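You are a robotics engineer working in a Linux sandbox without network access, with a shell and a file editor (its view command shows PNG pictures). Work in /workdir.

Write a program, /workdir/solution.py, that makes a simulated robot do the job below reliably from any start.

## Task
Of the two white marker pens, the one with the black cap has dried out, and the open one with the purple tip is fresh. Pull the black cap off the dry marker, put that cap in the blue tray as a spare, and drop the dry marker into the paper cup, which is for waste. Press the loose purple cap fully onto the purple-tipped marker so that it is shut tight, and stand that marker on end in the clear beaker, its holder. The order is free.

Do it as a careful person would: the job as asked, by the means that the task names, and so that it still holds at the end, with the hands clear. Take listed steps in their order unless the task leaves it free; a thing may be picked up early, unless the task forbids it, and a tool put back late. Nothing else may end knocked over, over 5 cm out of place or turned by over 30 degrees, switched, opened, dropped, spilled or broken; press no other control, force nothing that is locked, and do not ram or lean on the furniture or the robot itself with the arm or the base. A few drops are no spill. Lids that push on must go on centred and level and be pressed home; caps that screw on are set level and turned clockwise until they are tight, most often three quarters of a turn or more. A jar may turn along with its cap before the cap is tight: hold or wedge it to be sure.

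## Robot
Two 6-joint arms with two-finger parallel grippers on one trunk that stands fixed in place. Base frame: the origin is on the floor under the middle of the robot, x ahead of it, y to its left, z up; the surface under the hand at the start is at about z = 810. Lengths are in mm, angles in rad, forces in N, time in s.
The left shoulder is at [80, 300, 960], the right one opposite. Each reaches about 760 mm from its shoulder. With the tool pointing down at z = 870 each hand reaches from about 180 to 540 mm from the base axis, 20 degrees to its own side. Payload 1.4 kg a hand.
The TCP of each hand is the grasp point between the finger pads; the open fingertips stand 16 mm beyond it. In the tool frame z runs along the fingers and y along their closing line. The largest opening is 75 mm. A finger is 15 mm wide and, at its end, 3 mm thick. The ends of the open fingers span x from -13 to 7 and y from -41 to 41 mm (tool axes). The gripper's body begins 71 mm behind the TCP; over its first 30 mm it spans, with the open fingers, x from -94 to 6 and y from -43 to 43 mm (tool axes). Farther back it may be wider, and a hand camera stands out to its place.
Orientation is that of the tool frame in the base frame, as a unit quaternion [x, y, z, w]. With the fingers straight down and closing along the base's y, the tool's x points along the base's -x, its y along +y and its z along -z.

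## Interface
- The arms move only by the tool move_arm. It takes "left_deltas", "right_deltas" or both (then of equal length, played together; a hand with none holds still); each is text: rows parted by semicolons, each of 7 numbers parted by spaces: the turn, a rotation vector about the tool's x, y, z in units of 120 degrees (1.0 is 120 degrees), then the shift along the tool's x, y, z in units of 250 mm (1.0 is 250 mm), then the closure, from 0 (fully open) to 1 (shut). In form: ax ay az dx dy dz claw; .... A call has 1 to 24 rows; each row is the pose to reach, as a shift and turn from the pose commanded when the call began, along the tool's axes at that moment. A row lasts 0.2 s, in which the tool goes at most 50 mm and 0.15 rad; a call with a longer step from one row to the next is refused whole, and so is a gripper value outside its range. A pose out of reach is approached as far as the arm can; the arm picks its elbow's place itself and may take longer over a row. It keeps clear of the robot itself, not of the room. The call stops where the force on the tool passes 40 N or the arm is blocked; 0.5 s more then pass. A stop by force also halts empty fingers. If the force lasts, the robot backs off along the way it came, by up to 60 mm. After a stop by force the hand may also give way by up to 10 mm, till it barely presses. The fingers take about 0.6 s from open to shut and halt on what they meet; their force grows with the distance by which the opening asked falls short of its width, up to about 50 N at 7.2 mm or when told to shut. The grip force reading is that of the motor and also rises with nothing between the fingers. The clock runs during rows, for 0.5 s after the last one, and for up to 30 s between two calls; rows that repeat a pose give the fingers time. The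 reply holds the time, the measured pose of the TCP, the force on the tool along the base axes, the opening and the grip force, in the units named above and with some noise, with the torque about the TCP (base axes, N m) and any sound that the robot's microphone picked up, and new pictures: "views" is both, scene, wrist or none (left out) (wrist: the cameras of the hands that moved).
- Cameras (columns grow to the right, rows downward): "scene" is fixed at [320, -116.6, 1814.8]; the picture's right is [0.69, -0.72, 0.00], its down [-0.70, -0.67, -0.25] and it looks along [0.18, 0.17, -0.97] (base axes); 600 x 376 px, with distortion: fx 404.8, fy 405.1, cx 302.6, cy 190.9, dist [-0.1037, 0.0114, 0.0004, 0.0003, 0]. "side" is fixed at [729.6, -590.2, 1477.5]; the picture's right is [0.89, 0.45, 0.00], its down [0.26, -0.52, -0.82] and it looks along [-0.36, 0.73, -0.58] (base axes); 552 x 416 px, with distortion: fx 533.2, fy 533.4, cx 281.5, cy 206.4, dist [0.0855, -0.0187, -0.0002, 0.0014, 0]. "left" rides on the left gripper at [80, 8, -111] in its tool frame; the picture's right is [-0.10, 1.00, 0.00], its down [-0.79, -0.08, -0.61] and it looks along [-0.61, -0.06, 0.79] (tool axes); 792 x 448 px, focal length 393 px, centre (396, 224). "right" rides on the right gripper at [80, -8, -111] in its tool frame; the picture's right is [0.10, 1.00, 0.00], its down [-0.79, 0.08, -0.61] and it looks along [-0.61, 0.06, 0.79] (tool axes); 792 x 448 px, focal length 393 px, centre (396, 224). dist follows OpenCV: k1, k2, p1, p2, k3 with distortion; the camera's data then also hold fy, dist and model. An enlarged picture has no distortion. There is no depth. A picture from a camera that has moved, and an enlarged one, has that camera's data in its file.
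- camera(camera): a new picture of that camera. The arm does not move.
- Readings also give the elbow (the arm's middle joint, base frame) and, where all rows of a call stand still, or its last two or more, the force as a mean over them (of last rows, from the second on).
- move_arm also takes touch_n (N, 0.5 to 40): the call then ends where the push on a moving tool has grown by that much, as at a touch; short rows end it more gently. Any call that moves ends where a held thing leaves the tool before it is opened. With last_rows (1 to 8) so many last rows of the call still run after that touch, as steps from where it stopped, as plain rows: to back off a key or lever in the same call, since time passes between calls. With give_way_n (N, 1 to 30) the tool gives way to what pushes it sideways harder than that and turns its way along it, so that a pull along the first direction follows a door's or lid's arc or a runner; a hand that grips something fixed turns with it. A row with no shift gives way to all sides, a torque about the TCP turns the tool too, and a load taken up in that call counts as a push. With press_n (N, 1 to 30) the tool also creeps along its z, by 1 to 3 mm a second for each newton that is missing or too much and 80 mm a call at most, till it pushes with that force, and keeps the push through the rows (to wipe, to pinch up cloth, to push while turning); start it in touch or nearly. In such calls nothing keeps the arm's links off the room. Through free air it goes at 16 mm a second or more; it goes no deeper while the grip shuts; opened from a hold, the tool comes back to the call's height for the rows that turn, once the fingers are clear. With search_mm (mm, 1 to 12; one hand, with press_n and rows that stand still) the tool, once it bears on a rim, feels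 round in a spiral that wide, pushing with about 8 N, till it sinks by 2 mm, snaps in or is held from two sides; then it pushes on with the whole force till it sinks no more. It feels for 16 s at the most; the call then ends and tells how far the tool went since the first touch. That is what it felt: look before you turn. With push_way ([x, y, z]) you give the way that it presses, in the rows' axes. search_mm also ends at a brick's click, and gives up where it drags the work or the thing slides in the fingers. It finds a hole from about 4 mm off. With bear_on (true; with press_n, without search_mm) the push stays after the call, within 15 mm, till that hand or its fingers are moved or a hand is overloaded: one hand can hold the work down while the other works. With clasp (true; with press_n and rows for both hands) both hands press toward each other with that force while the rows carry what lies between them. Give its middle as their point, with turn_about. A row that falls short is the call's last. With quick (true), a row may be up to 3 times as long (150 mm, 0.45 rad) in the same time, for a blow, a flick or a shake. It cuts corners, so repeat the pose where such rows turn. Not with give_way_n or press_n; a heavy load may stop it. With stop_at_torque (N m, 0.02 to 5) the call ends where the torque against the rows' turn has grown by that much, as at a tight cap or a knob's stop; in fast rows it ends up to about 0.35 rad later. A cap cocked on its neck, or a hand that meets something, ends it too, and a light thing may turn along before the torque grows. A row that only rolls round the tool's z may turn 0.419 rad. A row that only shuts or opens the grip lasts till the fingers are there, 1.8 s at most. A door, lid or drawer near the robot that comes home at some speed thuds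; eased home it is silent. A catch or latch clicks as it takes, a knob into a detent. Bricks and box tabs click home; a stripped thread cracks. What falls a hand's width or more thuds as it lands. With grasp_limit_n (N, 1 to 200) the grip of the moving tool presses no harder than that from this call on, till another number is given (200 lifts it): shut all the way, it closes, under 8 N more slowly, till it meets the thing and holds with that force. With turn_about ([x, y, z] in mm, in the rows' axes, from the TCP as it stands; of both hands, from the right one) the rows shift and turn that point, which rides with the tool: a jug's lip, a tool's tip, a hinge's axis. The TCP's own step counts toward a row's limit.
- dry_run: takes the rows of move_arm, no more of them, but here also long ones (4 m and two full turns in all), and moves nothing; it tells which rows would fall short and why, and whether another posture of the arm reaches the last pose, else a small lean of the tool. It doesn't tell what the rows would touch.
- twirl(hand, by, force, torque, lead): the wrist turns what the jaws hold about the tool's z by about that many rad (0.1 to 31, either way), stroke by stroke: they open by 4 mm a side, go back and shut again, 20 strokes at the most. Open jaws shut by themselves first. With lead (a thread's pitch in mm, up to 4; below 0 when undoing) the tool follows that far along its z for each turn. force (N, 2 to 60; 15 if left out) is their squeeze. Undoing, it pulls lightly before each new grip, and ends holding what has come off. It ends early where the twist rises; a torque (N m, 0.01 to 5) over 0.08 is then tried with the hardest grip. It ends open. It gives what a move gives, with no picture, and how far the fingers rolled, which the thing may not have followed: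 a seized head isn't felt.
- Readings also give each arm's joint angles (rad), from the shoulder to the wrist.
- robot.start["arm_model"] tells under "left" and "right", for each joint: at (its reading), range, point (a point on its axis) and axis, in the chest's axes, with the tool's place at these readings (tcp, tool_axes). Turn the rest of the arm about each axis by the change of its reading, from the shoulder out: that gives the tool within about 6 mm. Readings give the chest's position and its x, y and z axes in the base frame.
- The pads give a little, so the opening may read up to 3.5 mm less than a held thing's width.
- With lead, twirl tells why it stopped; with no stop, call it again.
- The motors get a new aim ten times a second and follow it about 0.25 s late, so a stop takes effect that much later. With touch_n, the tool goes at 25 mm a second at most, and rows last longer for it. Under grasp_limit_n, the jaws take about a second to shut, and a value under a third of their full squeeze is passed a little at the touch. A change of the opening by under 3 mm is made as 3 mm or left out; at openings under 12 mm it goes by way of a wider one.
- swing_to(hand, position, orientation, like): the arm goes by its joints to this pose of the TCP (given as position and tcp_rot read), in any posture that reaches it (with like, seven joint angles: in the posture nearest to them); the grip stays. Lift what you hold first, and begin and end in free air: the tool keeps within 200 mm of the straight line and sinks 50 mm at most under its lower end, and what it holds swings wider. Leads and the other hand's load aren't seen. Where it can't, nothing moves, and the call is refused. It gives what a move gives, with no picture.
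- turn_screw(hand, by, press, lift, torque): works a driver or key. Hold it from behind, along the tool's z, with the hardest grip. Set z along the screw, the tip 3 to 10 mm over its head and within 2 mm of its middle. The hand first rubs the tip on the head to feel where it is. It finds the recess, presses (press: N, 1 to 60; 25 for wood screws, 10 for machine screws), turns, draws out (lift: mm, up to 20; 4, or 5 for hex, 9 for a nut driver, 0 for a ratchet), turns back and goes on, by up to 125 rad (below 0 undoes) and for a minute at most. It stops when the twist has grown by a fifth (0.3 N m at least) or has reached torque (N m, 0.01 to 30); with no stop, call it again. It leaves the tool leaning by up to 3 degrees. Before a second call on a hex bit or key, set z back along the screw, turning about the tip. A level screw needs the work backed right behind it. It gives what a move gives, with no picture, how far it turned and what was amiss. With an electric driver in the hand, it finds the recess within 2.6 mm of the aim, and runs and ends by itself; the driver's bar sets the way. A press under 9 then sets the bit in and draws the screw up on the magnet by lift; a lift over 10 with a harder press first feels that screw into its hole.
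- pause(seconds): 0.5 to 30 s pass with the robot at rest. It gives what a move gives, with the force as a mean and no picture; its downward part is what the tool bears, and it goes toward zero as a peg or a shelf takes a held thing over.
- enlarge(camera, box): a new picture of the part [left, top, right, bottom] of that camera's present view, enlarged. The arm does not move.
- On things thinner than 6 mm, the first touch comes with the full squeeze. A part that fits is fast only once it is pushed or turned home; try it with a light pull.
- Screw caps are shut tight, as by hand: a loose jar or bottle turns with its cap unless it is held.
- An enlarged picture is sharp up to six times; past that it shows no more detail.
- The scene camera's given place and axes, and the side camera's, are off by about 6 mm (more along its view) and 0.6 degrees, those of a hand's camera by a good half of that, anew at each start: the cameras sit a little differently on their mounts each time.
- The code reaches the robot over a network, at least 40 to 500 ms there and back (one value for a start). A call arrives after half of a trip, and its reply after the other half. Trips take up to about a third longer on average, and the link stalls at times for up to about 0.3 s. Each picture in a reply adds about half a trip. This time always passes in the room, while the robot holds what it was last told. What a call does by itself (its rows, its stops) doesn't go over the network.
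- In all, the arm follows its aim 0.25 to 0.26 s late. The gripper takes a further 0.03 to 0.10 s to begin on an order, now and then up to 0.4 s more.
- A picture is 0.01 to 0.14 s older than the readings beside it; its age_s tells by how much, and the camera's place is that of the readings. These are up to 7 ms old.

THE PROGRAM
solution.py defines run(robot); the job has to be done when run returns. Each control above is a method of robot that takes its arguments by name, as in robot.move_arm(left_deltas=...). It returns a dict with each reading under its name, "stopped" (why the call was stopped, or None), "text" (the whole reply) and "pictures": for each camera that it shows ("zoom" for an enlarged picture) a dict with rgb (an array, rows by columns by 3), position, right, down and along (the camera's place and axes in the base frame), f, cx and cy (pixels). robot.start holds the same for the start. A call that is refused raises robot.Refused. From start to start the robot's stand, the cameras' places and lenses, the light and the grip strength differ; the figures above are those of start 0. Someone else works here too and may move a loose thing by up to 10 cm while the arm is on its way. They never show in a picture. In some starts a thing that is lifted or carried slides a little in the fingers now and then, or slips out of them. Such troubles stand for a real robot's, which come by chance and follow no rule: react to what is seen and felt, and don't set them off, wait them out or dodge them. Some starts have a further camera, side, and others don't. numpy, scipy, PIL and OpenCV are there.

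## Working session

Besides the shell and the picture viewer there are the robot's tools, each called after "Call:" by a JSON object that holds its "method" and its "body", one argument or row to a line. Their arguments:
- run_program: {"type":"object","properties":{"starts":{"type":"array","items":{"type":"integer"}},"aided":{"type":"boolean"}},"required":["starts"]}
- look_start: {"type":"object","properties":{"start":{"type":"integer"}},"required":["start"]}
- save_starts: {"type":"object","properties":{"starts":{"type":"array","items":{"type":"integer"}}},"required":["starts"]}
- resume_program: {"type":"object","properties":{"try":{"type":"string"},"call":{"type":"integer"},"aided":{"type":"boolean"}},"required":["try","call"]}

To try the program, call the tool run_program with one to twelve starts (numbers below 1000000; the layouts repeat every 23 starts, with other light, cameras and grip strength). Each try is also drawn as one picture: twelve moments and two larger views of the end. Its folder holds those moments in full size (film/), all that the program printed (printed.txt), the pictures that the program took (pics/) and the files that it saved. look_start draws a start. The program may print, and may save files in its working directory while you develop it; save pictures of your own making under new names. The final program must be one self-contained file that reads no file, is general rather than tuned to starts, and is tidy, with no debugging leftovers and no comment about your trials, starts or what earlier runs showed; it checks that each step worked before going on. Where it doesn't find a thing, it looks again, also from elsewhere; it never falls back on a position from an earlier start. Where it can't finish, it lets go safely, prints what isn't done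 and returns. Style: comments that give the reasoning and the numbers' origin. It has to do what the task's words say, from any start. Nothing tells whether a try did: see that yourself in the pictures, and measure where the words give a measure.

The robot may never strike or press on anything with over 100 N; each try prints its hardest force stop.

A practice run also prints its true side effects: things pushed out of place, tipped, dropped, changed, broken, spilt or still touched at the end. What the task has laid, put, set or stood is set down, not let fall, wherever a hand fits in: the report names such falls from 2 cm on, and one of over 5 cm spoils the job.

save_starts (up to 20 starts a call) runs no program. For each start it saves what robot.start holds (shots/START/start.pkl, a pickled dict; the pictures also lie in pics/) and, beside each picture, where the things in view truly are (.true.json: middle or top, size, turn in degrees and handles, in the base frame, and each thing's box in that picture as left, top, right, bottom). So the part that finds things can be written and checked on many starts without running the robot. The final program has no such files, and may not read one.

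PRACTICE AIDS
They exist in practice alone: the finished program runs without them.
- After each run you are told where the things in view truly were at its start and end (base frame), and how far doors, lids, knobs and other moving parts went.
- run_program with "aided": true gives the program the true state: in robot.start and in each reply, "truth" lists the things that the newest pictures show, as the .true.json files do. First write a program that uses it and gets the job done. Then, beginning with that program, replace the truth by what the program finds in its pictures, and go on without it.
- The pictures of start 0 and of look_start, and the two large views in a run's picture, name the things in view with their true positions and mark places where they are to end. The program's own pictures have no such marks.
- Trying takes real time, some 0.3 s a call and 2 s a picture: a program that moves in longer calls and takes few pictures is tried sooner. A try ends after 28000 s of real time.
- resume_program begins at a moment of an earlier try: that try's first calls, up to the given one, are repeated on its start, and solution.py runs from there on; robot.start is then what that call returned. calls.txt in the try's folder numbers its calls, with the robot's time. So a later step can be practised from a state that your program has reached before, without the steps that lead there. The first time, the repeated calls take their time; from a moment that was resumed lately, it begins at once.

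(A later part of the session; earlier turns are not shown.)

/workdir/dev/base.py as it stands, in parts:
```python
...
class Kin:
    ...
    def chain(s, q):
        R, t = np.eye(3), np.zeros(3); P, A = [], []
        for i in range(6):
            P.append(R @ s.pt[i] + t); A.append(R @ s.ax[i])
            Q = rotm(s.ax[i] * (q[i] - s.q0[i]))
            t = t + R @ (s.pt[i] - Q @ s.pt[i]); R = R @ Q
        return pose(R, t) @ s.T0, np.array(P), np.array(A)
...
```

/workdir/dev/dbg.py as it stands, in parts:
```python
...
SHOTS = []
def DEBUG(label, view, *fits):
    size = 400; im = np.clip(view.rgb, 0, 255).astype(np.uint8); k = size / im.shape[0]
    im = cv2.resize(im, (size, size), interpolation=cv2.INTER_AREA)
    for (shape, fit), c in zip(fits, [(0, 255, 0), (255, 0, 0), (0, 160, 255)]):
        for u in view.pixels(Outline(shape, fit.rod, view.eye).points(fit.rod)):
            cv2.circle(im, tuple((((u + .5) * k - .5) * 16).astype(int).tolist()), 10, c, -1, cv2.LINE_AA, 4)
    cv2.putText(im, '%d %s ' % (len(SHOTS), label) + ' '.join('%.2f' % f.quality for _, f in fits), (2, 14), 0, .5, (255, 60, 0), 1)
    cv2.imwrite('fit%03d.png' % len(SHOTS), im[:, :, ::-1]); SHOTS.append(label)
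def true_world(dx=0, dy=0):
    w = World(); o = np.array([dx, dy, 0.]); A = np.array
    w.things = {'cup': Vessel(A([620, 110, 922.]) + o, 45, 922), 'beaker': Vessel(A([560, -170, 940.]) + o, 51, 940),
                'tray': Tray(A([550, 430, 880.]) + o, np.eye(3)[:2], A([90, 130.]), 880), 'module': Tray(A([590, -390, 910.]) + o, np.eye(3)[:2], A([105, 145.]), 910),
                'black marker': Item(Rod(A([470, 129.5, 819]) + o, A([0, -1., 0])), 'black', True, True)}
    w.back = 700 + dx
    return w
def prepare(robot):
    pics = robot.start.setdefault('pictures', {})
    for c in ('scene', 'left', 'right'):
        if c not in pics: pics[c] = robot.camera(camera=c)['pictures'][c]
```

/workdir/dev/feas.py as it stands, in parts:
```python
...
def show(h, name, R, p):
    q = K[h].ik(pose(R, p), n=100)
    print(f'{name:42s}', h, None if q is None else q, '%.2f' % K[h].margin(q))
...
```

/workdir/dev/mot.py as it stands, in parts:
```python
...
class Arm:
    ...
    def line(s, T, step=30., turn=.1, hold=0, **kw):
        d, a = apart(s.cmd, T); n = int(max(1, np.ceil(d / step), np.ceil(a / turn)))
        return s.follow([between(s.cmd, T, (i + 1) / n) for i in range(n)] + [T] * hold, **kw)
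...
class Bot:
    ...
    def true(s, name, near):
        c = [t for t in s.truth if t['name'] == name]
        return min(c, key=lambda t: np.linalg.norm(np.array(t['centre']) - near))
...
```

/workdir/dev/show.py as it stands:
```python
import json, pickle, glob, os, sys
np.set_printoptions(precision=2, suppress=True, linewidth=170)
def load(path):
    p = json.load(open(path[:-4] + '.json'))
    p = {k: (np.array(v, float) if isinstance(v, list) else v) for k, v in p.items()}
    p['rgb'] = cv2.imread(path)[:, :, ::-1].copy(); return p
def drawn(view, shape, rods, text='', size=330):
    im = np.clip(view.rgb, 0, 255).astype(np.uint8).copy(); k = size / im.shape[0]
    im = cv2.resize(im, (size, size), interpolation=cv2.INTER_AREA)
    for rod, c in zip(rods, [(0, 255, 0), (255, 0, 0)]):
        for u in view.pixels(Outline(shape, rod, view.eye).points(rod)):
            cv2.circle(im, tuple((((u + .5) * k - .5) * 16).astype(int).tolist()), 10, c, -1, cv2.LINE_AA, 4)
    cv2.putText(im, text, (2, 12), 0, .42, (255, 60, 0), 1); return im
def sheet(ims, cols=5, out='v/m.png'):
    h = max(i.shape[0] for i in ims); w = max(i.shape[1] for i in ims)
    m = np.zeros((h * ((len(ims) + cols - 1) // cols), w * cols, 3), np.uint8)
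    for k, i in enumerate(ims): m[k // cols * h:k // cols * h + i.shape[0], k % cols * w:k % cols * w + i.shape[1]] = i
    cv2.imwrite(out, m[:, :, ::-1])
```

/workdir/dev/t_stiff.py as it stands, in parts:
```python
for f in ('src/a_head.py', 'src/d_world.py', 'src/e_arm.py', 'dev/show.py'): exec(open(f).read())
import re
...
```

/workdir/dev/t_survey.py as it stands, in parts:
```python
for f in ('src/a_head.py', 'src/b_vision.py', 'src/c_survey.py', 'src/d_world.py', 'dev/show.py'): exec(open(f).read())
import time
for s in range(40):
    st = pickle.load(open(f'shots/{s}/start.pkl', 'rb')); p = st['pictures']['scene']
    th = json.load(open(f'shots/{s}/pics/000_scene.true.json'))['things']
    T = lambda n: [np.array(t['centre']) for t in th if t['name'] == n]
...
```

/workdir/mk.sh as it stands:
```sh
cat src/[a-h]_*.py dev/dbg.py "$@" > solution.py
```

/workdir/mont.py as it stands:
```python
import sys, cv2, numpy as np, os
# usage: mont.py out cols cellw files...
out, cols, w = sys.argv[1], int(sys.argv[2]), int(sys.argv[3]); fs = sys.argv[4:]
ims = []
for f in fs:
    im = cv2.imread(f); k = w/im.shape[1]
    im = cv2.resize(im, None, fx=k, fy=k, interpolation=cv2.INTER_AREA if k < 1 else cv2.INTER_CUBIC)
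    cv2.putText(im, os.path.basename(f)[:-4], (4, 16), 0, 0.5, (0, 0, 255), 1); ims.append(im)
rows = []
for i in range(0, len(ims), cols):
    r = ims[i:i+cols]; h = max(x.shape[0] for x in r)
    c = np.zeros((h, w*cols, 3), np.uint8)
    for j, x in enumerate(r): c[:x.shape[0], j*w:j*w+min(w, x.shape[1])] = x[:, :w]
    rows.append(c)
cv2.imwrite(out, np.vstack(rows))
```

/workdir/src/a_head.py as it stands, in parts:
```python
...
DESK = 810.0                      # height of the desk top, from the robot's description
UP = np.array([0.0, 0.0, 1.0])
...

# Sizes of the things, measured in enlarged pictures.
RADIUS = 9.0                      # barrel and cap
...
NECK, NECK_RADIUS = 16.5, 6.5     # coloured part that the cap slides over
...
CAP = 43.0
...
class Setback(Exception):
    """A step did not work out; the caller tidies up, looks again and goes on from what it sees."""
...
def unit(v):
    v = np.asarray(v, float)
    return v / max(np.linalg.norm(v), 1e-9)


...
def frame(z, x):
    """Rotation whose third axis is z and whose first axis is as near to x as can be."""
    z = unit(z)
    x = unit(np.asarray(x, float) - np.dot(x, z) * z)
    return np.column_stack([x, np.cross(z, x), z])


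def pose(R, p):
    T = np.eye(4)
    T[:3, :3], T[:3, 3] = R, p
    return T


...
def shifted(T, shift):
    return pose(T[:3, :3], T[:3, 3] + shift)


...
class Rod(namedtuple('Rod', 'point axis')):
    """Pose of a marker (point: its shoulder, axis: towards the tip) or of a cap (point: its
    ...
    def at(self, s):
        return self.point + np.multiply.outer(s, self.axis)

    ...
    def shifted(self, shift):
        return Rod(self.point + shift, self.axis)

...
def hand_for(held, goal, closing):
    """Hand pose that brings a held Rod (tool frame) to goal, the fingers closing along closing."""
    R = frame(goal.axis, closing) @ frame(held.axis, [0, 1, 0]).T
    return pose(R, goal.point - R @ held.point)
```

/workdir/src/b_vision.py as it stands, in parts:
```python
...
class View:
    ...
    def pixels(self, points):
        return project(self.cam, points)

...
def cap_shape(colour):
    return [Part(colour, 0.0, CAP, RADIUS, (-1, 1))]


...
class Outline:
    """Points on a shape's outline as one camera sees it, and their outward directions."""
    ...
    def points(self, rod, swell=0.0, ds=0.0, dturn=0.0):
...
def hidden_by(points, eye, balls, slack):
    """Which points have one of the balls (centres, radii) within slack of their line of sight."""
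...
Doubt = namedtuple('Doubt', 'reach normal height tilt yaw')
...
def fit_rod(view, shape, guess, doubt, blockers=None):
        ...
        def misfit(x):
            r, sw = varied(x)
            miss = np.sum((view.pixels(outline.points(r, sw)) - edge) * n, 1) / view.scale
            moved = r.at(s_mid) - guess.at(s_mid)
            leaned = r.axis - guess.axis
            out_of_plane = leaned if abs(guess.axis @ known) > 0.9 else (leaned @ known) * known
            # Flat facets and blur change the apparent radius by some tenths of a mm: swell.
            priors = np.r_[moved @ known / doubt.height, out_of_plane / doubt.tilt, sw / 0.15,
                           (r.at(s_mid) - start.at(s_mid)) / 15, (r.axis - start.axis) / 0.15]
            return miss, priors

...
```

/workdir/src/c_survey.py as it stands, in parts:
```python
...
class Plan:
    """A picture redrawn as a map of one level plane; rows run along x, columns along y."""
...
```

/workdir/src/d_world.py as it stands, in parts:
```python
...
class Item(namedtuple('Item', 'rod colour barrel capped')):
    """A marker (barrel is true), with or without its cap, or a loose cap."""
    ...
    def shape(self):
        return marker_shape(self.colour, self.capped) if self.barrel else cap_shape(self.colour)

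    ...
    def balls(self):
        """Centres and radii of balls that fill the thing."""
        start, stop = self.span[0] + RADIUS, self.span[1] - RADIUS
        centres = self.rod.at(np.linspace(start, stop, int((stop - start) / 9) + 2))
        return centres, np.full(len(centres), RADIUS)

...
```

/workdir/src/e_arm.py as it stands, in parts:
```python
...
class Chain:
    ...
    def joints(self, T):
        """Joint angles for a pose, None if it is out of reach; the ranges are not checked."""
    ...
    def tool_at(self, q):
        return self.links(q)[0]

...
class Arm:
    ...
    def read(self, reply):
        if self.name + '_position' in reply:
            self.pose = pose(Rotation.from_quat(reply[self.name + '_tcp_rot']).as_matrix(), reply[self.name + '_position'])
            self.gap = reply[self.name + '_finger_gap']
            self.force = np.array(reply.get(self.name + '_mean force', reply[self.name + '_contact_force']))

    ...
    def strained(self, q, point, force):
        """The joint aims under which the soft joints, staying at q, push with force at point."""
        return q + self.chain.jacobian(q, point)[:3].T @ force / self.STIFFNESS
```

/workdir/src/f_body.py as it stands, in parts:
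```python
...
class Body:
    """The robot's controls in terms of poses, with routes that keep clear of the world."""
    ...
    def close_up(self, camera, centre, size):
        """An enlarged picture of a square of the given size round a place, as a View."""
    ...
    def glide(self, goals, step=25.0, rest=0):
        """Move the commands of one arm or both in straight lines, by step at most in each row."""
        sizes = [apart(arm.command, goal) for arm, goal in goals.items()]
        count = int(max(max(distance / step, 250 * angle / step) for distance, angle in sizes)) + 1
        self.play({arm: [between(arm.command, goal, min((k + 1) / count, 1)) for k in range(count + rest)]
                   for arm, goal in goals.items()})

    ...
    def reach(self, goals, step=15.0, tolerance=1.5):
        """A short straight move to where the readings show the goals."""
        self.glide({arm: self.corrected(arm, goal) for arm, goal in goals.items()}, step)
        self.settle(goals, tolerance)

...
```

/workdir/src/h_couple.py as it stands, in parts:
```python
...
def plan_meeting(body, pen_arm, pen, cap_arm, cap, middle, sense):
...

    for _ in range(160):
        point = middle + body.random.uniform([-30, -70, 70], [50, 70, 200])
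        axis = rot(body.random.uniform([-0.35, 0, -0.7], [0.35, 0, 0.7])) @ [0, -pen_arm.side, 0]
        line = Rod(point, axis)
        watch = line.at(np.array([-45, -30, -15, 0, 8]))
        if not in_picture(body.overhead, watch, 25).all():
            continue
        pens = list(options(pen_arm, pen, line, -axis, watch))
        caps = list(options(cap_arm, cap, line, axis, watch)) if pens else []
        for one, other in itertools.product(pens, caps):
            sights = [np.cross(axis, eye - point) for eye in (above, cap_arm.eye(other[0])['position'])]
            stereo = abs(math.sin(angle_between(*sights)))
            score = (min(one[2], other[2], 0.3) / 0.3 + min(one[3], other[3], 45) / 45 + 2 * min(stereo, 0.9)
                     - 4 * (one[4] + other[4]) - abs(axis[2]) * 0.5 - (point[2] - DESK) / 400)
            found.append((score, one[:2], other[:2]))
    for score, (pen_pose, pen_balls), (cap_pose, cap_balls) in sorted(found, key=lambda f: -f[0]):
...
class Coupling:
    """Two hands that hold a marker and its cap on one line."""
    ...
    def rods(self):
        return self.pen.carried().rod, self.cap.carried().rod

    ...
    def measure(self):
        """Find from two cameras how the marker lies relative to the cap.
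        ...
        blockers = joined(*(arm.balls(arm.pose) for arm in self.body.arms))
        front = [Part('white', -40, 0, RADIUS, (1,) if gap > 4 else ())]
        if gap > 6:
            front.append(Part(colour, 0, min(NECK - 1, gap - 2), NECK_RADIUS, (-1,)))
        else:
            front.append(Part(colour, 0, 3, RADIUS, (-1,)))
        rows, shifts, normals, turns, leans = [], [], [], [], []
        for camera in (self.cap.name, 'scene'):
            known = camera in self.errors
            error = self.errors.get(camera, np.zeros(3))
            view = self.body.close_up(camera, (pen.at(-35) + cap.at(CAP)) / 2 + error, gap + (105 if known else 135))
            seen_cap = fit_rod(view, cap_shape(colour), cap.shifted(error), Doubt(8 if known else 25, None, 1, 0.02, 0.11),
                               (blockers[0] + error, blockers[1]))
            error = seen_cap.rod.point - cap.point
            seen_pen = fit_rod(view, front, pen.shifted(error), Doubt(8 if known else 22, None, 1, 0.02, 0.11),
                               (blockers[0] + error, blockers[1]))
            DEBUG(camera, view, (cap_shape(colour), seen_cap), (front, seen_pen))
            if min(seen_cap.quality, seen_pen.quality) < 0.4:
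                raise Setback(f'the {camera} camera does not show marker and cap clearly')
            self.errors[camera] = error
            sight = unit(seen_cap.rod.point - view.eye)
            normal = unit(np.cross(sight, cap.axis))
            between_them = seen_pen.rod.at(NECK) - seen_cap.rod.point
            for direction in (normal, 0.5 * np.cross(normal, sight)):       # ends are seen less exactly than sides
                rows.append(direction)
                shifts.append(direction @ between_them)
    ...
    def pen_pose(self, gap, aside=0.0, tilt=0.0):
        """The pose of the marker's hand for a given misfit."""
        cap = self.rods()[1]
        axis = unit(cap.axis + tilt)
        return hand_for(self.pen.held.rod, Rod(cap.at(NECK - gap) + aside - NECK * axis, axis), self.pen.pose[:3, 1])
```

View /workdir/v/m.png

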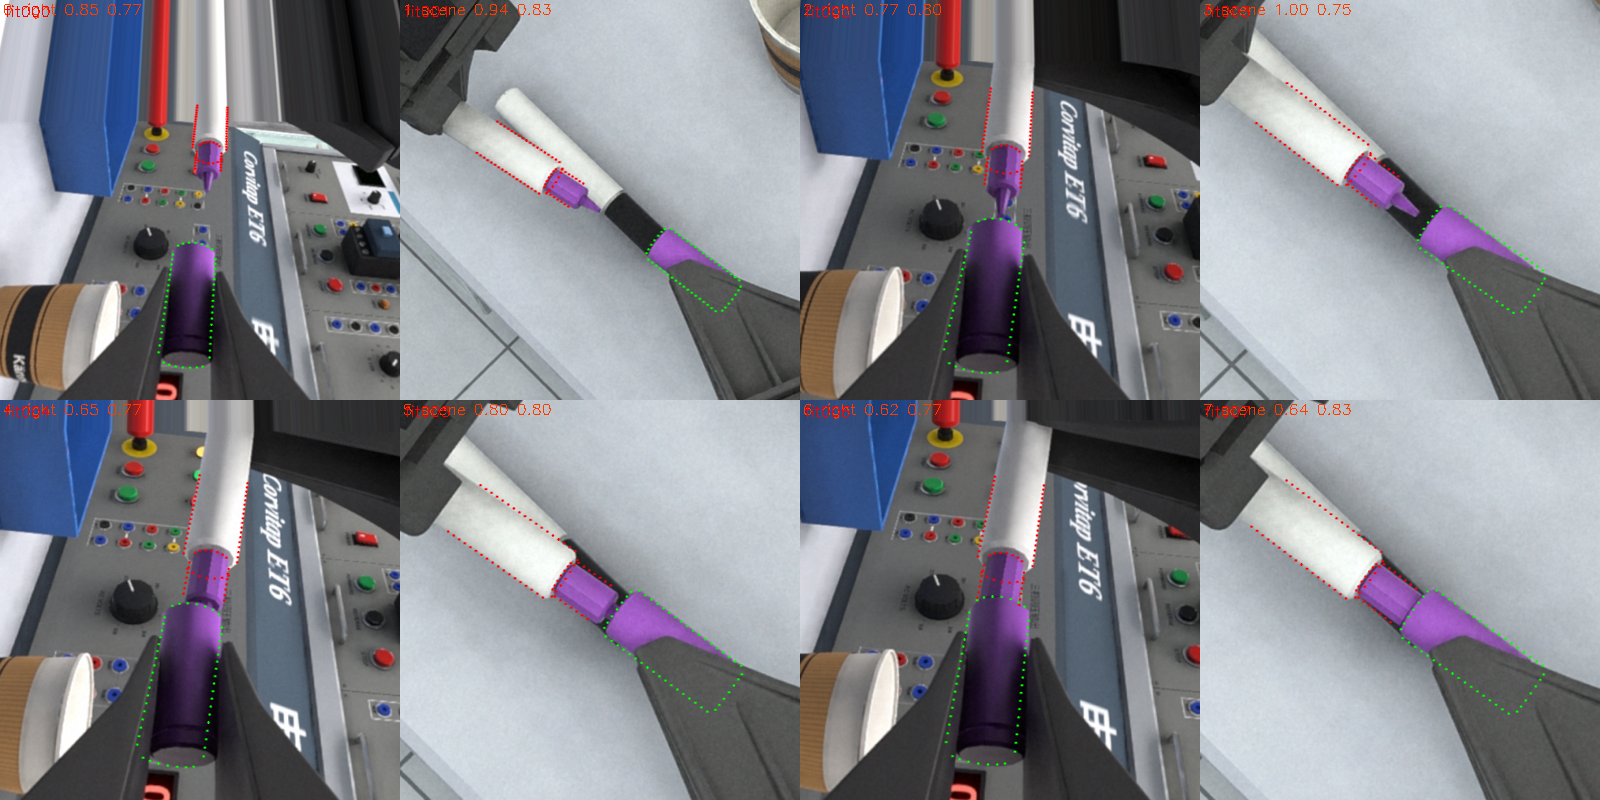

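```bash
cd /workdir; tail -3 runs/012_start0/calls.txt; cat > dev/exp9.py <<'E'
def resume(robot):
    prepare(robot); w = true_world(); b = Body(robot, w); L, R = b.arms
    for a in b.arms: a.opening = 0
    L.held = Item(Rod(np.array([-50.55, -3.99, 51.97]), unit([-0.78, 0.02, 0.63])), 'purple', True, False)
    R.held = Item(Rod(np.array([5.09, -1.9, 28.31]), unit([-0.5, -0.02, -0.86])), 'purple', False, True)
    M = np.array([[-0.08, 1., 0.06, 437.66], [0.82, 0.1, -0.56, 148.49], [-0.57, 0.01, -0.82, 1000.21]]); L.command = pose(frame(M[:, 2], M[:, 0]), M[:, 3])
    M = np.array([[-0.93, -0.01, 0.37, 436.49], [0.37, 0., 0.93, 33.21], [-0.01, 1., -0., 992.]]); R.command = pose(frame(M[:, 2], M[:, 0]), M[:, 3])
    return b, L, R, Coupling(b, L, R)
def run(robot):
    b, L, R, c = resume(robot)
    lead = {a: a.chain.joints(a.command) - a.chain.joints(a.pose) for a in b.arms}
    cap = c.rods()[1]; rest = R.pose.copy(); closing = L.pose[:3, 1].copy()
    e1, e2, _ = frame(cap.axis, UP).T
    def drive(gap, force, side=np.zeros(3), tag=''):
        want = {R: rest, L: hand_for(L.held.rod, cap.shifted(-gap * cap.axis), closing)}
        F = force * cap.axis + side
        b.glide({a: a.chain.tool_at(a.strained(a.chain.joints(want[a]), cap.point, F if a is L else -F) + lead[a]) for a in b.arms}, 12, rest=2)
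        g, s, t = c.misfit()
        print(tag, 'F', force, 'gap %.1f' % g, s, np.degrees(t), 'L', L.force, 'R', R.force, [l for l in b.text.split('\n') if 'sound' in l or 'click' in l])
        return g
    g = drive(17, 0)
    for f in (2, 4): g = drive(min(g, 17), f)
    b.close_up('right', cap.point, 70)
    for k in range(10):
        g = drive(min(g, 17), 3, 2.0 * (math.cos(k * .8) * e1 + math.sin(k * .8) * e2), 'circle')
        if g < 13: break
    b.close_up('right', cap.point, 70); b.close_up('scene', cap.point, 70)
    for f in (4, 7, 10, 13, 16, 19, 22, 25): 
        g = drive(max(min(g, 17), 0), f); b.close_up('right', cap.point, 70)
    b.close_up('scene', cap.point, 70)
    for f in (10, 0, -3, -5): g = drive(max(min(g, 17), 0), f)
    b.close_up('right', cap.point, 70); b.close_up('scene', cap.point, 70)
E
sh mk.sh dev/exp9.py
```

```text
113 125.0 s move_arm
114 125.2 s enlarge
115 125.4 s enlarge
```

Call:
{"method": "resume_program", "body": {
  "try": "runs/012_start0",
  "call": 115,
  "aided": true
}}

```text
start 0: the program ran to its end; ended at 164 s after 42 calls; force stops 0; side effects: board marker is still touched; board marker/cap is still touched; picture: runs/013_start0/film.png
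truly, at the start (base frame, mm): marker middle [470.0, 161.0, 819.0], turned 0.0 degrees; paper cup middle [620.0, 110.0, 866.0], turned 0.0 degrees; marker middle [500.0, -89.0, 819.0], turned 0.0 degrees; beaker middle [560.0, -170.0, 875.0], turned 0.0 degrees; parts tray middle [550.0, 430.0, 845.0], turned 90.0 degrees; experiment module middle [590.0, -390.0, 860.0], turned 0.0 degrees; marker cap middle [470.0, 108.0, 819.0], turned 0.0 degrees; marker cap middle [460.0, 70.0, 831.0], turned 0.0 degrees; first desk left drawer middle [542.0, 370.0, 691.0], slid to 0.0 (shut 0.0, open 320.0); first desk right drawer middle [542.0, -230.0, 691.0], slid to 0.0 (shut 0.0, open 320.0); first power console voltage knob middle [751.0, 330.0, 925.0], turned to -0.0 degrees (shut 0.0, open 228.0); first power console direct voltage knob middle [751.0, -280.0, 930.0], turned to 0.0 degrees (shut 0.0, open 240.0); first power console direct current switch middle [755.0, -180.0, 910.0], turned to -7.0 degrees (shut -7.0, open 7.0); first power console start button middle [755.0, 522.0, 890.0], slid to -0.0 (shut 0.0, open 3.0)
truly, at the end (base frame, mm): marker middle [470.0, 161.0, 819.0], turned 0.0 degrees; paper cup middle [620.0, 110.0, 866.0], turned 0.0 degrees; marker middle [440.0, 95.0, 984.0], turned 6.0 degrees; beaker middle [560.0, -170.0, 875.0], turned 0.0 degrees; marker cap middle [448.0, 43.0, 985.0], turned 6.0 degrees; marker cap middle [470.0, 108.0, 819.0], turned 0.0 degrees; parts tray middle [550.0, 430.0, 845.0], turned 90.0 degrees; first power console voltage knob middle [751.0, 330.0, 925.0], turned to -0.0 degrees (shut 0.0, open 228.0); first power console direct current switch middle [755.0, -180.0, 910.0], turned to -7.0 degrees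 (shut -7.0, open 7.0); first desk left drawer middle [542.0, 370.0, 691.0], slid to 0.0 (shut 0.0, open 320.0); first desk right drawer middle [542.0, -230.0, 691.0], slid to 0.0 (shut 0.0, open 320.0); first power console direct voltage knob middle [751.0, -280.0, 930.0], turned to 0.0 degrees (shut 0.0, open 240.0); first resistance box tens knob middle [790.0, 121.0, 1265.0], turned to 0.0 degrees (shut 0.0, open 270.0)
truly, parts that move: first desk left drawer slides from 0 (shut) to 320 (open) mm: 0 at the start, 0 to 0 on the way, 0 at the end; first desk right drawer slides from 0 (shut) to 320 (open) mm: 0 at the start, 0 to 0 on the way, 0 at the end; first power console voltage knob turns from 0 (shut) to 228 (open) degrees: -0 at the start, -0 to -0 on the way, -0 at the end; first power console direct voltage knob turns from 0 (shut) to 240 (open) degrees: 0 at the start, 0 to 0 on the way, 0 at the end; first power console direct current switch turns from -7 (shut) to 7 (open) degrees: -7 at the start, -7 to -7 on the way, -7 at the end; first power console start button slides from 0 (shut) to 3 (open) mm: -0 at the start, -0 to -0 on the way, -0 at the end; first resistance box hundreds knob turns from 0 (shut) to 270 (open) degrees: 270 at the start, 270 to 270 on the way, 270 at the end; first contactor module stop button slides from 0 (shut) to 3 (open) mm: -0 at the start, -0 to -0 on the way, -0 at the end
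-0.65 -1.99] []
 F 2 gap 14.8 [-0.24 -0.02 -2.23] [-0.55 -0.08 -0.13] L [2.85 1.04 0.86] R [ 1.81 -1.15 -1.83] []
 F 4 gap 13.7 [ 0.17  0.04 -2.25] [-0.45 -0.07  0.06] L [1.99 4.01 0.24] R [ 0.92 -5.01 -2.24] []
circle F 3 gap 13.8 [ 0.61  0.09 -0.6 ] [0.3  0.04 0.1 ] L [ 1.56  2.88 -1.61] R [ 0.75 -3.24  0.82] []
circle F 3 gap 13.8 [-1.47 -0.21  0.07] [ 0.35  0.05 -0.08] L [ 1.2   3.37 -1.7 ] R [-2.17 -3.23 -0.12] []
circle F 3 gap 14.5 [-2.69 -0.37 -0.24] [ 0.75  0.1  -0.05] L [ 2.4   3.44 -0.01] R [-2.77 -4.03 -0.74] []
circle F 3 gap 14.6 [-2.04 -0.27 -1.75] [ 0.45  0.06 -0.04] L [-0.38  2.98  0.19] R [-1.06 -3.75 -1.94] []
circle F 3 gap 14.8 [ 0.35  0.11 -4.53] [0.29 0.04 0.03] L [-1.54  2.3   0.55] R [-0.48 -3.71 -2.33] []
circle F 3 gap 14.3 [ 1.39  0.26 -3.99] [0.06 0.01 0.13] L [-2.31  2.78 -0.08] R [ 0.26 -3.21 -2.51] []
circle F 3 gap 13.8 [ 3.32  0.53 -2.18] [-0.16 -0.03  0.13] L [-6.78  3.06 -3.51] R [ 1.86 -3.27 -0.9 ] []
circle F 3 gap 13.8 [ 3.58  0.55 -0.09] [-0.17 -0.03  0.08] L [-4.92  3.87 -3.6 ] R [ 2.54 -2.91  0.01] []
circle F 3 gap 14.1 [2.66 0.4  0.86] [0.05 0.01 0.09] L [ 0.01  3.21 -1.1 ] R [-1.25 -3.36  1.29] []
circle F 3 gap 7.9 [-2.41 -0.35  1.96] [-0.25 -0.04  0.7 ] L [ 4.9   1.35 -0.3 ] R [-1.07 -2.25 -1.28] []
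 F 4 gap -2.0 [-0.76 -0.14  1.28] [-1.6  -0.28  1.41] L [-0.82  3.65  0.1 ] R [ 1.59 -2.   -0.99] []
 F 7 gap -4.3 [-0.37 -0.07  1.3 ] [-0.85 -0.15  1.26] L [-5.19  8.2  -2.01] R [ 1.93 -5.65 -2.  ] []
 F 10 gap -6.2 [-0.57 -0.11  1.38] [-0.95 -0.17  1.35] L [-6.06 10.19 -1.82] R [ 4.98 -7.63 -1.28] []
 F 13 gap -7.6 [-0.37 -0.08  1.7 ] [-0.8  -0.14  1.45] L [-2.94 12.51 -0.7 ] R [  3.32 -10.86  -1.54] []
 F 16 gap -9.3 [-0.   -0.03  2.51] [-1.85 -0.32  1.75] L [-7.78 16.2  -3.24] R [  6.31 -12.72  -2.17] []
 F 19 gap -10.7 [-0.08 -0.06  3.23] [-2.71 -0.48  1.86] L [-6.57 19.12 -2.27] R [  3.5  -16.68  -0.9 ] []
 F 22 gap -12.6 [-0.16 -0.08  2.98] [-2.88 -0.52  2.01] L [-9.   21.62 -3.6 ] R [  2.1  -20.08  -0.93] []
 F 25 gap -13.9 [ 0.11 -0.04  3.27] [-3.17 -0.59  2.26] L [-5.19 23.3  -1.68] R [  5.78 -22.15  -2.34] []
 F 10 gap -6.5 [-1.11 -0.21  2.06] [-2.15 -0.37  1.4 ] L [-1.22 10.71  0.41] R [-1.34 -9.73  0.8 ] []
 F 0 gap -0.5 [-1.45 -0.23  1.2 ] [-0.92 -0.15  0.74] L [4.38 0.02 2.1 ] R [-1.77 -1.22  0.73] []
 F -3 gap 3.9 [-1.36 -0.2   0.38] [-0.13 -0.02  0.42] L [ 4.33 -1.42  2.28] R [ 0.75  2.2  -0.88] []
 F -5 gap 5.3 [-1.27 -0.18 -0.26] [-0.23 -0.04  0.28] L [-0.35 -4.65 -0.37] R [ 0.25  4.07 -0.79] []
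```

```bash
cd /workdir; P=runs/013_start0/pics; Z=$(ls $P/*_zoom.png | tail -14); python mont.py v/m.png 4 400 $Z; head -3 runs/013_start0/printed.txt; ls runs/013_start0; tail -42 runs/013_start0/calls.txt | tr '\n' ';'
```

```text
 F 0 gap 17.5 [ 0.94  0.15 -2.43] [-0.35 -0.05 -0.4 ] L [ 6.9  -0.62  1.98] R [-0.07 -0.65 -1.99] []
 F 2 gap 14.8 [-0.24 -0.02 -2.23] [-0.55 -0.08 -0.13] L [2.85 1.04 0.86] R [ 1.81 -1.15 -1.83] []
 F 4 gap 13.7 [ 0.17  0.04 -2.25] [-0.45 -0.07  0.06] L [1.99 4.01 0.24] R [ 0.92 -5.01 -2.24] []
calls.txt
film
film.png
pics
printed.txt
solution.py
116 125.6 s camera;117 125.8 s camera;118 125.9 s camera;119 127.4 s move_arm;120 128.8 s move_arm;121 130.0 s move_arm;122 130.1 s enlarge;123 131.6 s move_arm;124 132.8 s move_arm;125 134.1 s move_arm;126 135.3 s move_arm;127 136.5 s move_arm;128 137.7 s move_arm;129 139.0 s move_arm;130 140.2 s move_arm;131 141.4 s move_arm;132 142.7 s move_arm;133 142.8 s enlarge;134 143.0 s enlarge;135 144.5 s move_arm;136 144.6 s enlarge;137 146.1 s move_arm;138 146.2 s enlarge;139 147.7 s move_arm;140 147.8 s enlarge;141 149.3 s move_arm;142 149.4 s enlarge;143 150.9 s move_arm;144 151.1 s enlarge;145 152.7 s move_arm;146 152.8 s enlarge;147 154.3 s move_arm;148 154.4 s enlarge;149 155.9 s move_arm;150 156.1 s enlarge;151 156.3 s enlarge;152 158.8 s move_arm;153 160.6 s move_arm;154 162.0 s move_arm;155 163.4 s move_arm;156 163.6 s enlarge;157 163.8 s enlarge;
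```

View /workdir/v/m.png

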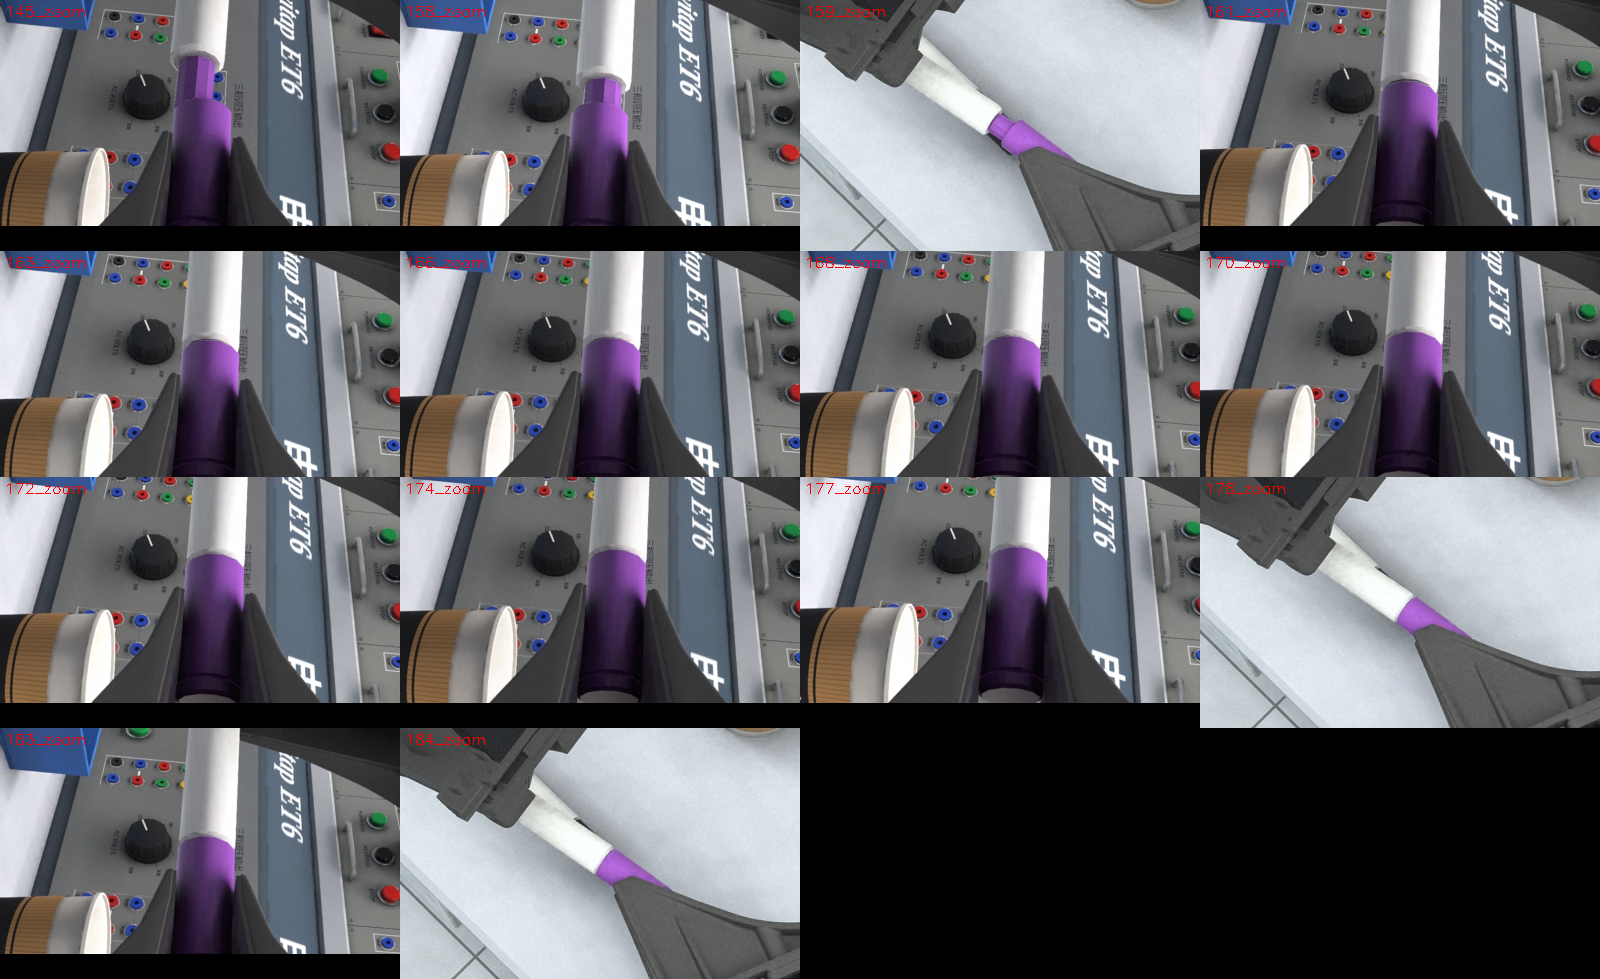

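```bash
cd /workdir; python - <<'E'
s=open('src/b_vision.py').read()
s=s.replace("(r.at(s_mid) - start.at(s_mid)) / 15, (r.axis - start.axis) / 0.15]","(r.at(s_mid) - start.at(s_mid)) / 15, (r.axis - start.axis) / (doubt.yaw + 0.003)]")
open('src/b_vision.py','w').write(s)
s=open('src/h_couple.py').read()
s=s.replace("            DEBUG(camera, view, (cap_shape(colour), seen_cap), (front, seen_pen))\n","")
a=s.index("            known = camera in self.errors"); b=s.index("            if min(seen_cap.quality")
s=s[:a]+'''            known, near = camera in self.errors, camera != 'scene'
            error = self.errors.get(camera, np.zeros(3))
            view = self.body.close_up(camera, (pen.at(-35) + cap.at(CAP)) / 2 + error, gap + (105 if known else 135))
            doubt = Doubt(8 if known else 24, None, 4 if near else 1, 0.02, 0.11)
            # The pads hold the cap square to the closing line, and that is the turn the hand camera would see.
            seen_cap = fit_rod(view, cap_shape(colour), cap.shifted(error), doubt._replace(yaw=0) if near else doubt,
                               (blockers[0] + error, blockers[1]))
            error = seen_cap.rod.point - cap.point
            seen_pen = fit_rod(view, front, pen.shifted(error), doubt, (blockers[0] + error, blockers[1]))
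'''+s[b:]
s=s.replace('''        pens = list(options''','''        if any(hidden_by(thing.balls()[0], above, (watch, np.full(len(watch), 22.0)), 0).any()
               for thing in body.world.things.values() if isinstance(thing, Item)):
            continue                              # a marker in the background would add false edges
        pens = list(options''')
s=s.rstrip('\n')+'''

    def begin(self):
        """Note the poses and the commands' lead over them while the hands bear no load."""
        self.line, self.rest, self.closing = self.rods()[1], self.cap.pose.copy(), self.pen.pose[:3, 1].copy()
        self.lead = {arm: arm.chain.joints(arm.command) - arm.chain.joints(arm.pose) for arm in (self.pen, self.cap)}

    def drive(self, gap, push, aside=0.0, tilt=0.0, sideways=0.0, step=12.0):
        """Aim at a misfit while the marker presses on the cap with push along the line, plus sideways."""
        axis = unit(self.line.axis + tilt)
        pen = hand_for(self.pen.held.rod, Rod(self.line.at(NECK - gap) + aside - NECK * axis, axis), self.closing)
        force = push * self.line.axis + sideways
        goals = {}
        for arm, T, sign in ((self.pen, pen, 1), (self.cap, self.rest, -1)):
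            q = arm.chain.joints(T)
            if q is None:
                raise Setback(f'the {arm.name} arm is overstretched')
            goals[arm] = arm.chain.tool_at(arm.strained(q, self.line.point, sign * force) + self.lead[arm])
        self.body.glide(goals, step, rest=1)
        return self.misfit()[0]


'''
open('src/h_couple.py','w').write(s)

s=open('dev/dbg.py').read()
a=s.index('def DEBUG'); b=s.index('def true_world')
s=s[:a]+'''_fit, _keep, _LAST = fit_rod, Outline.keep, {}
def _keep2(self, mask): _keep(self, mask); _LAST['o'] = self
Outline.keep = _keep2
def fit_rod(view, shape, guess, doubt, blockers=None):
    _LAST['o'] = None
    fit = _fit(view, shape, guess, doubt, blockers); size = 320
    if not hasattr(view, 'drawn'):
        view.drawn = cv2.resize(np.clip(view.rgb, 0, 255).astype(np.uint8), (size, size), interpolation=cv2.INTER_AREA); view.n = len(SHOTS); view.k = 0; SHOTS.append(1)
    im = view.drawn; k = size / view.rgb.shape[0]; c = [(0, 255, 0), (255, 0, 0), (0, 160, 255), (255, 200, 0)][view.k % 4]
    if _LAST['o'] is not None:
        for u in view.pixels(_LAST['o'].points(fit.rod)):
            cv2.circle(im, tuple((((u + .5) * k - .5) * 16).astype(int).tolist()), 8, c, -1, cv2.LINE_AA, 4)
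    cv2.putText(im, '%.2f' % fit.quality, (2 + 45 * view.k, size - 6), 0, .5, c, 1); view.k += 1
    cv2.imwrite('fit%03d.png' % view.n, im[:, :, ::-1])
    return fit
'''+s[b:]
open('dev/dbg.py','w').write(s)
s=open('dev/exp9.py').read()
open('dev/res12.py','w').write(s[:s.index('def run')].replace("unit([-0.5, -0.02, -0.86])","unit([-0.5, 0, -0.86])"))
E
cat > dev/exp10.py <<'E'
def run(robot):
    b, L, R, c = resume(robot)
    rng = np.random.default_rng(1)
    b.reach({L: c.pen_pose(30)}, 8)
    b.glide({a: shifted(a.command, [0, -60, -20]) for a in b.arms})
    for trial in range(8):
        c.measure(); g, s, t = c.misfit(); print('m', round(g, 1), s, np.degrees(t), end=' ')
        e1, e2, _ = frame(c.rods()[1].axis, UP).T
        w = trial * np.pi / 2; u = math.cos(w) * e1 + math.sin(w) * e2
        w = rng.uniform(0, 6.3); err = (math.cos(w) * e1 + math.sin(w) * e2) * (0 if trial < 4 else 1.2)
        aside, tilt = -1.8 * u + err, -0.14 * u
        b.reach({L: c.pen_pose(20, aside, tilt)}, 8, .7)
        c.measure(); g, s, t = c.misfit(); print('m', round(g, 1), s - aside, np.degrees(t - tilt))
        b.reach({L: c.pen_pose(18, aside, tilt)}, 8, .7)
        c.begin(); out = []
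        out.append(c.drive(16, 0, aside, tilt)); out.append(c.drive(15, 2, aside, tilt))
        out.append(c.drive(14, 2, 0 * u, tilt, 1.5 * u)); out.append(c.drive(13, 2, 0 * u, tilt, 3 * u))
        b.close_up('right', c.rods()[1].point, 60)
        for k in (.6, .3, 0): out.append(c.drive(max(out[-1], 9) - 1, 2, 0 * u, k * tilt, 3 * k * u))
        b.close_up('right', c.rods()[1].point, 60)
        print(trial, np.round(out, 1))
        c.drive(14, 0); c.drive(26, 0)
E
sh mk.sh dev/res12.py dev/exp10.py
```

```text
(no output)
```

Call:
{"method": "resume_program", "body": {
  "try": "runs/012_start0",
  "call": 115
}}

```text
start 0: the program ran to its end; ended at 331 s after 230 calls; force stops 0; side effects: board marker is still touched; board marker/cap is still touched; picture: runs/014_start0/film.png
truly, at the start (base frame, mm): marker middle [470.0, 161.0, 819.0], turned 0.0 degrees; paper cup middle [620.0, 110.0, 866.0], turned 0.0 degrees; marker middle [500.0, -89.0, 819.0], turned 0.0 degrees; beaker middle [560.0, -170.0, 875.0], turned 0.0 degrees; parts tray middle [550.0, 430.0, 845.0], turned 90.0 degrees; experiment module middle [590.0, -390.0, 860.0], turned 0.0 degrees; marker cap middle [470.0, 108.0, 819.0], turned 0.0 degrees; marker cap middle [460.0, 70.0, 831.0], turned 0.0 degrees; first desk left drawer middle [542.0, 370.0, 691.0], slid to 0.0 (shut 0.0, open 320.0); first desk right drawer middle [542.0, -230.0, 691.0], slid to 0.0 (shut 0.0, open 320.0); first power console voltage knob middle [751.0, 330.0, 925.0], turned to -0.0 degrees (shut 0.0, open 228.0); first power console direct voltage knob middle [751.0, -280.0, 930.0], turned to 0.0 degrees (shut 0.0, open 240.0); first power console direct current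 switch middle [755.0, -180.0, 910.0], turned to -7.0 degrees (shut -7.0, open 7.0); first power console start button middle [755.0, 522.0, 890.0], slid to -0.0 (shut 0.0, open 3.0)
truly, at the end (base frame, mm): marker middle [470.0, 161.0, 819.0], turned 0.0 degrees; paper cup middle [620.0, 110.0, 866.0], turned 0.0 degrees; marker middle [439.0, 52.0, 967.0], turned -3.0 degrees; beaker middle [560.0, -170.0, 875.0], turned 0.0 degrees; marker cap middle [447.0, -16.0, 969.0], turned 6.0 degrees; marker cap middle [470.0, 108.0, 819.0], turned 0.0 degrees; first power console direct current switch middle [755.0, -180.0, 910.0], turned to -7.0 degrees (shut -7.0, open 7.0); first desk right drawer middle [542.0, -230.0, 691.0], slid to 0.0 (shut 0.0, open 320.0); parts tray middle [550.0, 430.0, 845.0], turned 90.0 degrees; first power console voltage knob middle [751.0, 330.0, 925.0], turned to -0.0 degrees (shut 0.0, open 228.0); first power console direct voltage knob middle [751.0, -280.0, 930.0], turned to 0.0 degrees (shut 0.0, open 240.0); first desk left drawer middle [542.0, 370.0, 691.0], slid to 0.0 (shut 0.0, open 320.0); experiment module middle [590.0, -390.0, 860.0], turned 0.0 degrees
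truly, parts that move: first desk left drawer slides from 0 (shut) to 320 (open) mm: 0 at the start, 0 to 0 on the way, 0 at the end; first desk right drawer slides from 0 (shut) to 320 (open) mm: 0 at the start, 0 to 0 on the way, 0 at the end; first power console voltage knob turns from 0 (shut) to 228 (open) degrees: -0 at the start, -0 to -0 on the way, -0 at the end; first power console direct voltage knob turns from 0 (shut) to 240 (open) degrees: 0 at the start, 0 to 0 on the way, 0 at the end; first power console direct current switch turns from -7 (shut) to 7 (open) degrees: -7 at the start, -7 to -7 on the way, -7 at the end; first power console start button slides from 0 (shut) to 3 (open) mm: -0 at the start, -0 to -0 on the way, -0 at the end; first resistance box tens knob turns from 0 (shut) to 270 (open) degrees: 0 at the start, 0 to 0 on the way, 0 at the end; first resistance box hundreds knob turns from 0 (shut) to 270 (open) degrees: 270 at the start, 270 to 270 on the way, 270 at the end
m 25.0 [ 0.18  0.01 -2.57] [3.07 0.36 2.28] m 18.2 [0.33 0.05 2.03] [-0.32 -0.03  0.48]
0 [16.6 13.5 10.4  9.9  1.4 -0.3 -0.1]
m 21.7 [ 1.81  0.23 -3.29] [-0.82 -0.11 -0.42] m 23.8 [ 1.36  0.11 -0.  ] [ 1.2  -0.06  0.25]
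1 [17.2 13.9 10.1 10.1  3.4 -1.2 -1.5]
m 15.4 [ 1.07  0.12 -1.36] [-0.99 -0.11  0.75] m 21.4 [ 1.25  0.15 -1.39] [ 0.29  0.03 -0.46]
2 [17.5 14.8 14.3 13.2  5.8  2.   2. ]
m 21.5 [ 1.91  0.24 -1.64] [-0.41 -0.05 -0.  ] m 23.3 [-0.3  -0.04  1.22] [ 0.1   0.02 -0.18]
3 [17.7 14.6  7.4  8.3 -0.5  0.   0.5]
m 18.1 [ 1.35  0.15 -1.27] [0.38 0.05 0.24] m 21.6 [ 1.23  0.13 -3.05] [0.15 0.02 0.13]
4 [17.   8.4  6.1  5.4  0.1  0.3  0.3]
m 18.6 [ 0.67  0.07 -1.51] [-1.15 -0.14 -0.26] m 19.5 [2.32 0.28 2.96] [ 0.32 -0.01  1.23]
5 [17.4 15.5  9.5  9.9  4.4 -1.  -2. ]
m 17.4 [ 0.51  0.07 -1.7 ] [-1.37 -0.18  0.41] m 21.8 [0.39 0.04 0.85] [ 0.34  0.04 -0.81]
6 [17.2 14.6 11.   9.6  3.6  0.8 -0.6]
m 19.4 [ 0.25  0.03 -2.77] [-1.38 -0.18  0.73] m 22.4 [-0.7  -0.09 -0.92] [-0.02  0.01 -0.13]
7 [18.3 15.8  9.6  7.   0.   0.8  1.3]
```

```bash
cd /workdir; python mont.py v/m.png 6 270 $(ls runs/014_start0/fit*.png | head -24)
```

```text
(no output)
```

View /workdir/v/m.png

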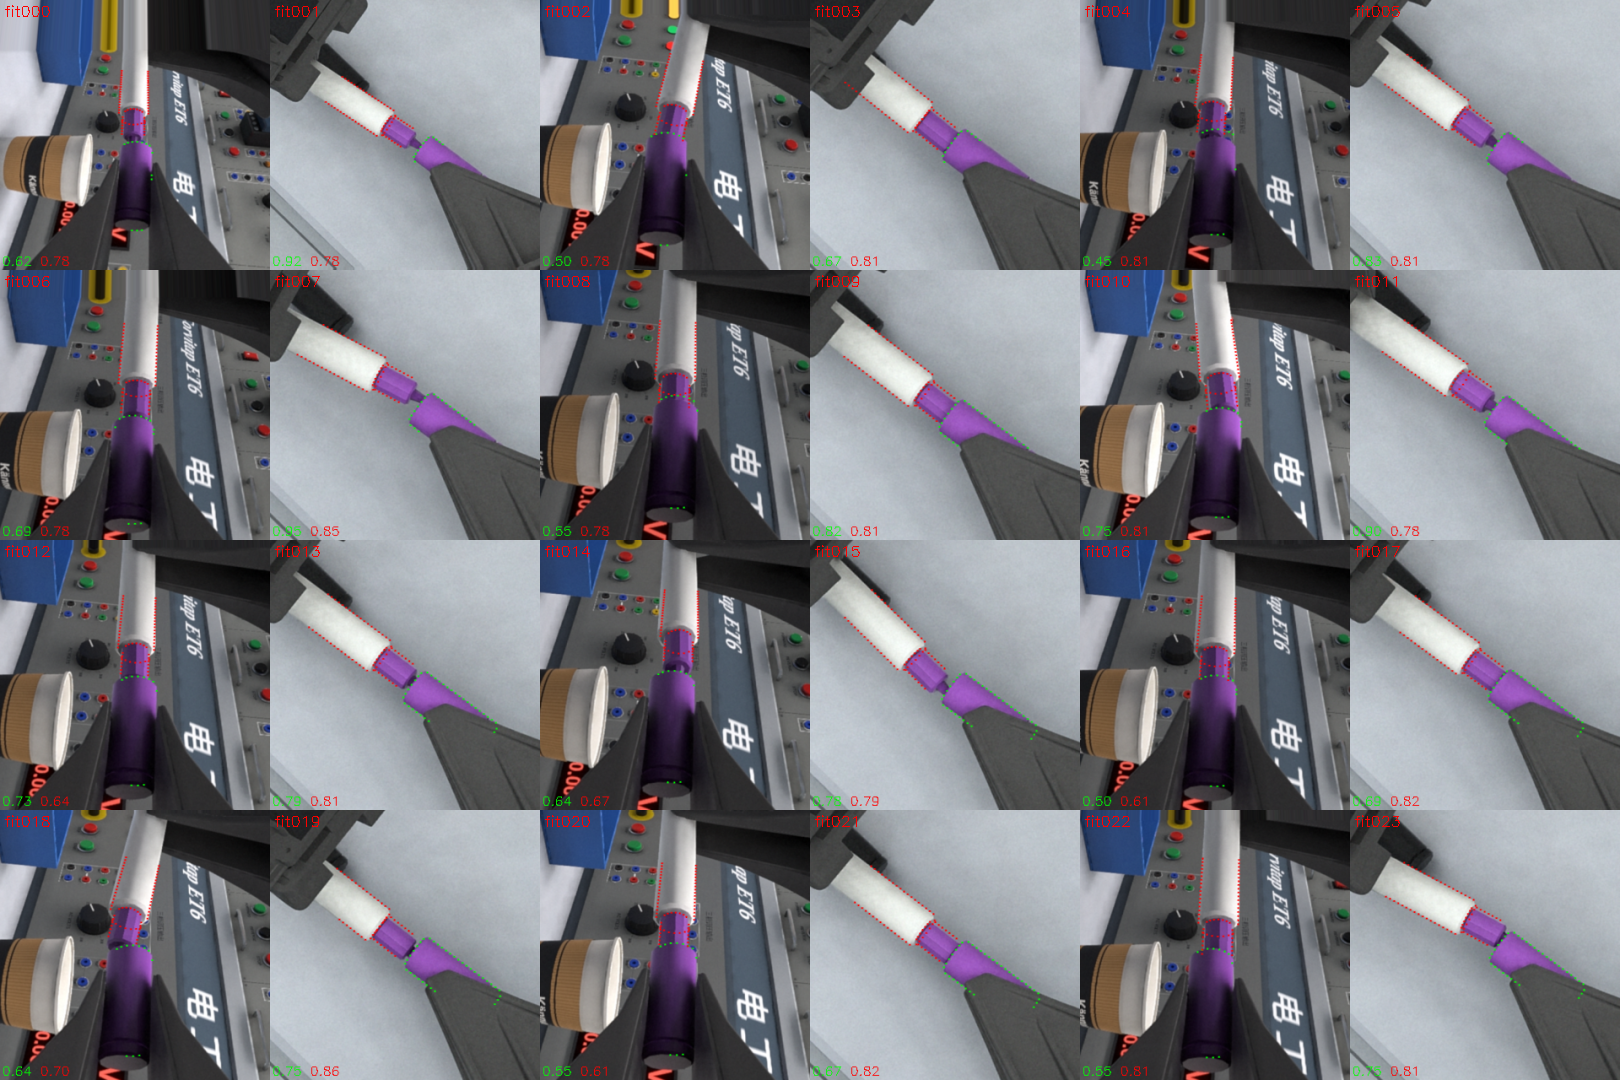

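```bash
cd /workdir; cat > dev/t_crops.py <<'E'
for f in ('src/a_head.py', 'src/b_vision.py', 'src/c_survey.py', 'src/d_world.py', 'dev/show.py'): exec(open(f).read())
ims=[]
for s in range(0,40,2):
    st = pickle.load(open(f'shots/{s}/start.pkl', 'rb')); p = st['pictures']['scene']
    th = json.load(open(f'shots/{s}/pics/000_scene.true.json'))['things']
    T = lambda n: [np.array(t['centre']) for t in th if t['name'] == n][0]
    row=[]
    for n,h in (('paper cup',112),('beaker',130)):
        c=T(n); pl=Plan(p, DESK+h, 1.0, c[:2]-90, c[:2]+90)
        row.append(np.clip(pl.rgb,0,255).astype(np.uint8)[::-1,::-1])
    im=np.hstack(row).copy(); cv2.putText(im,str(s),(2,12),0,.45,(255,0,0),1); ims.append(im)
sheet(ims,4)
E
python dev/t_crops.py
```

```text
(no output)
```

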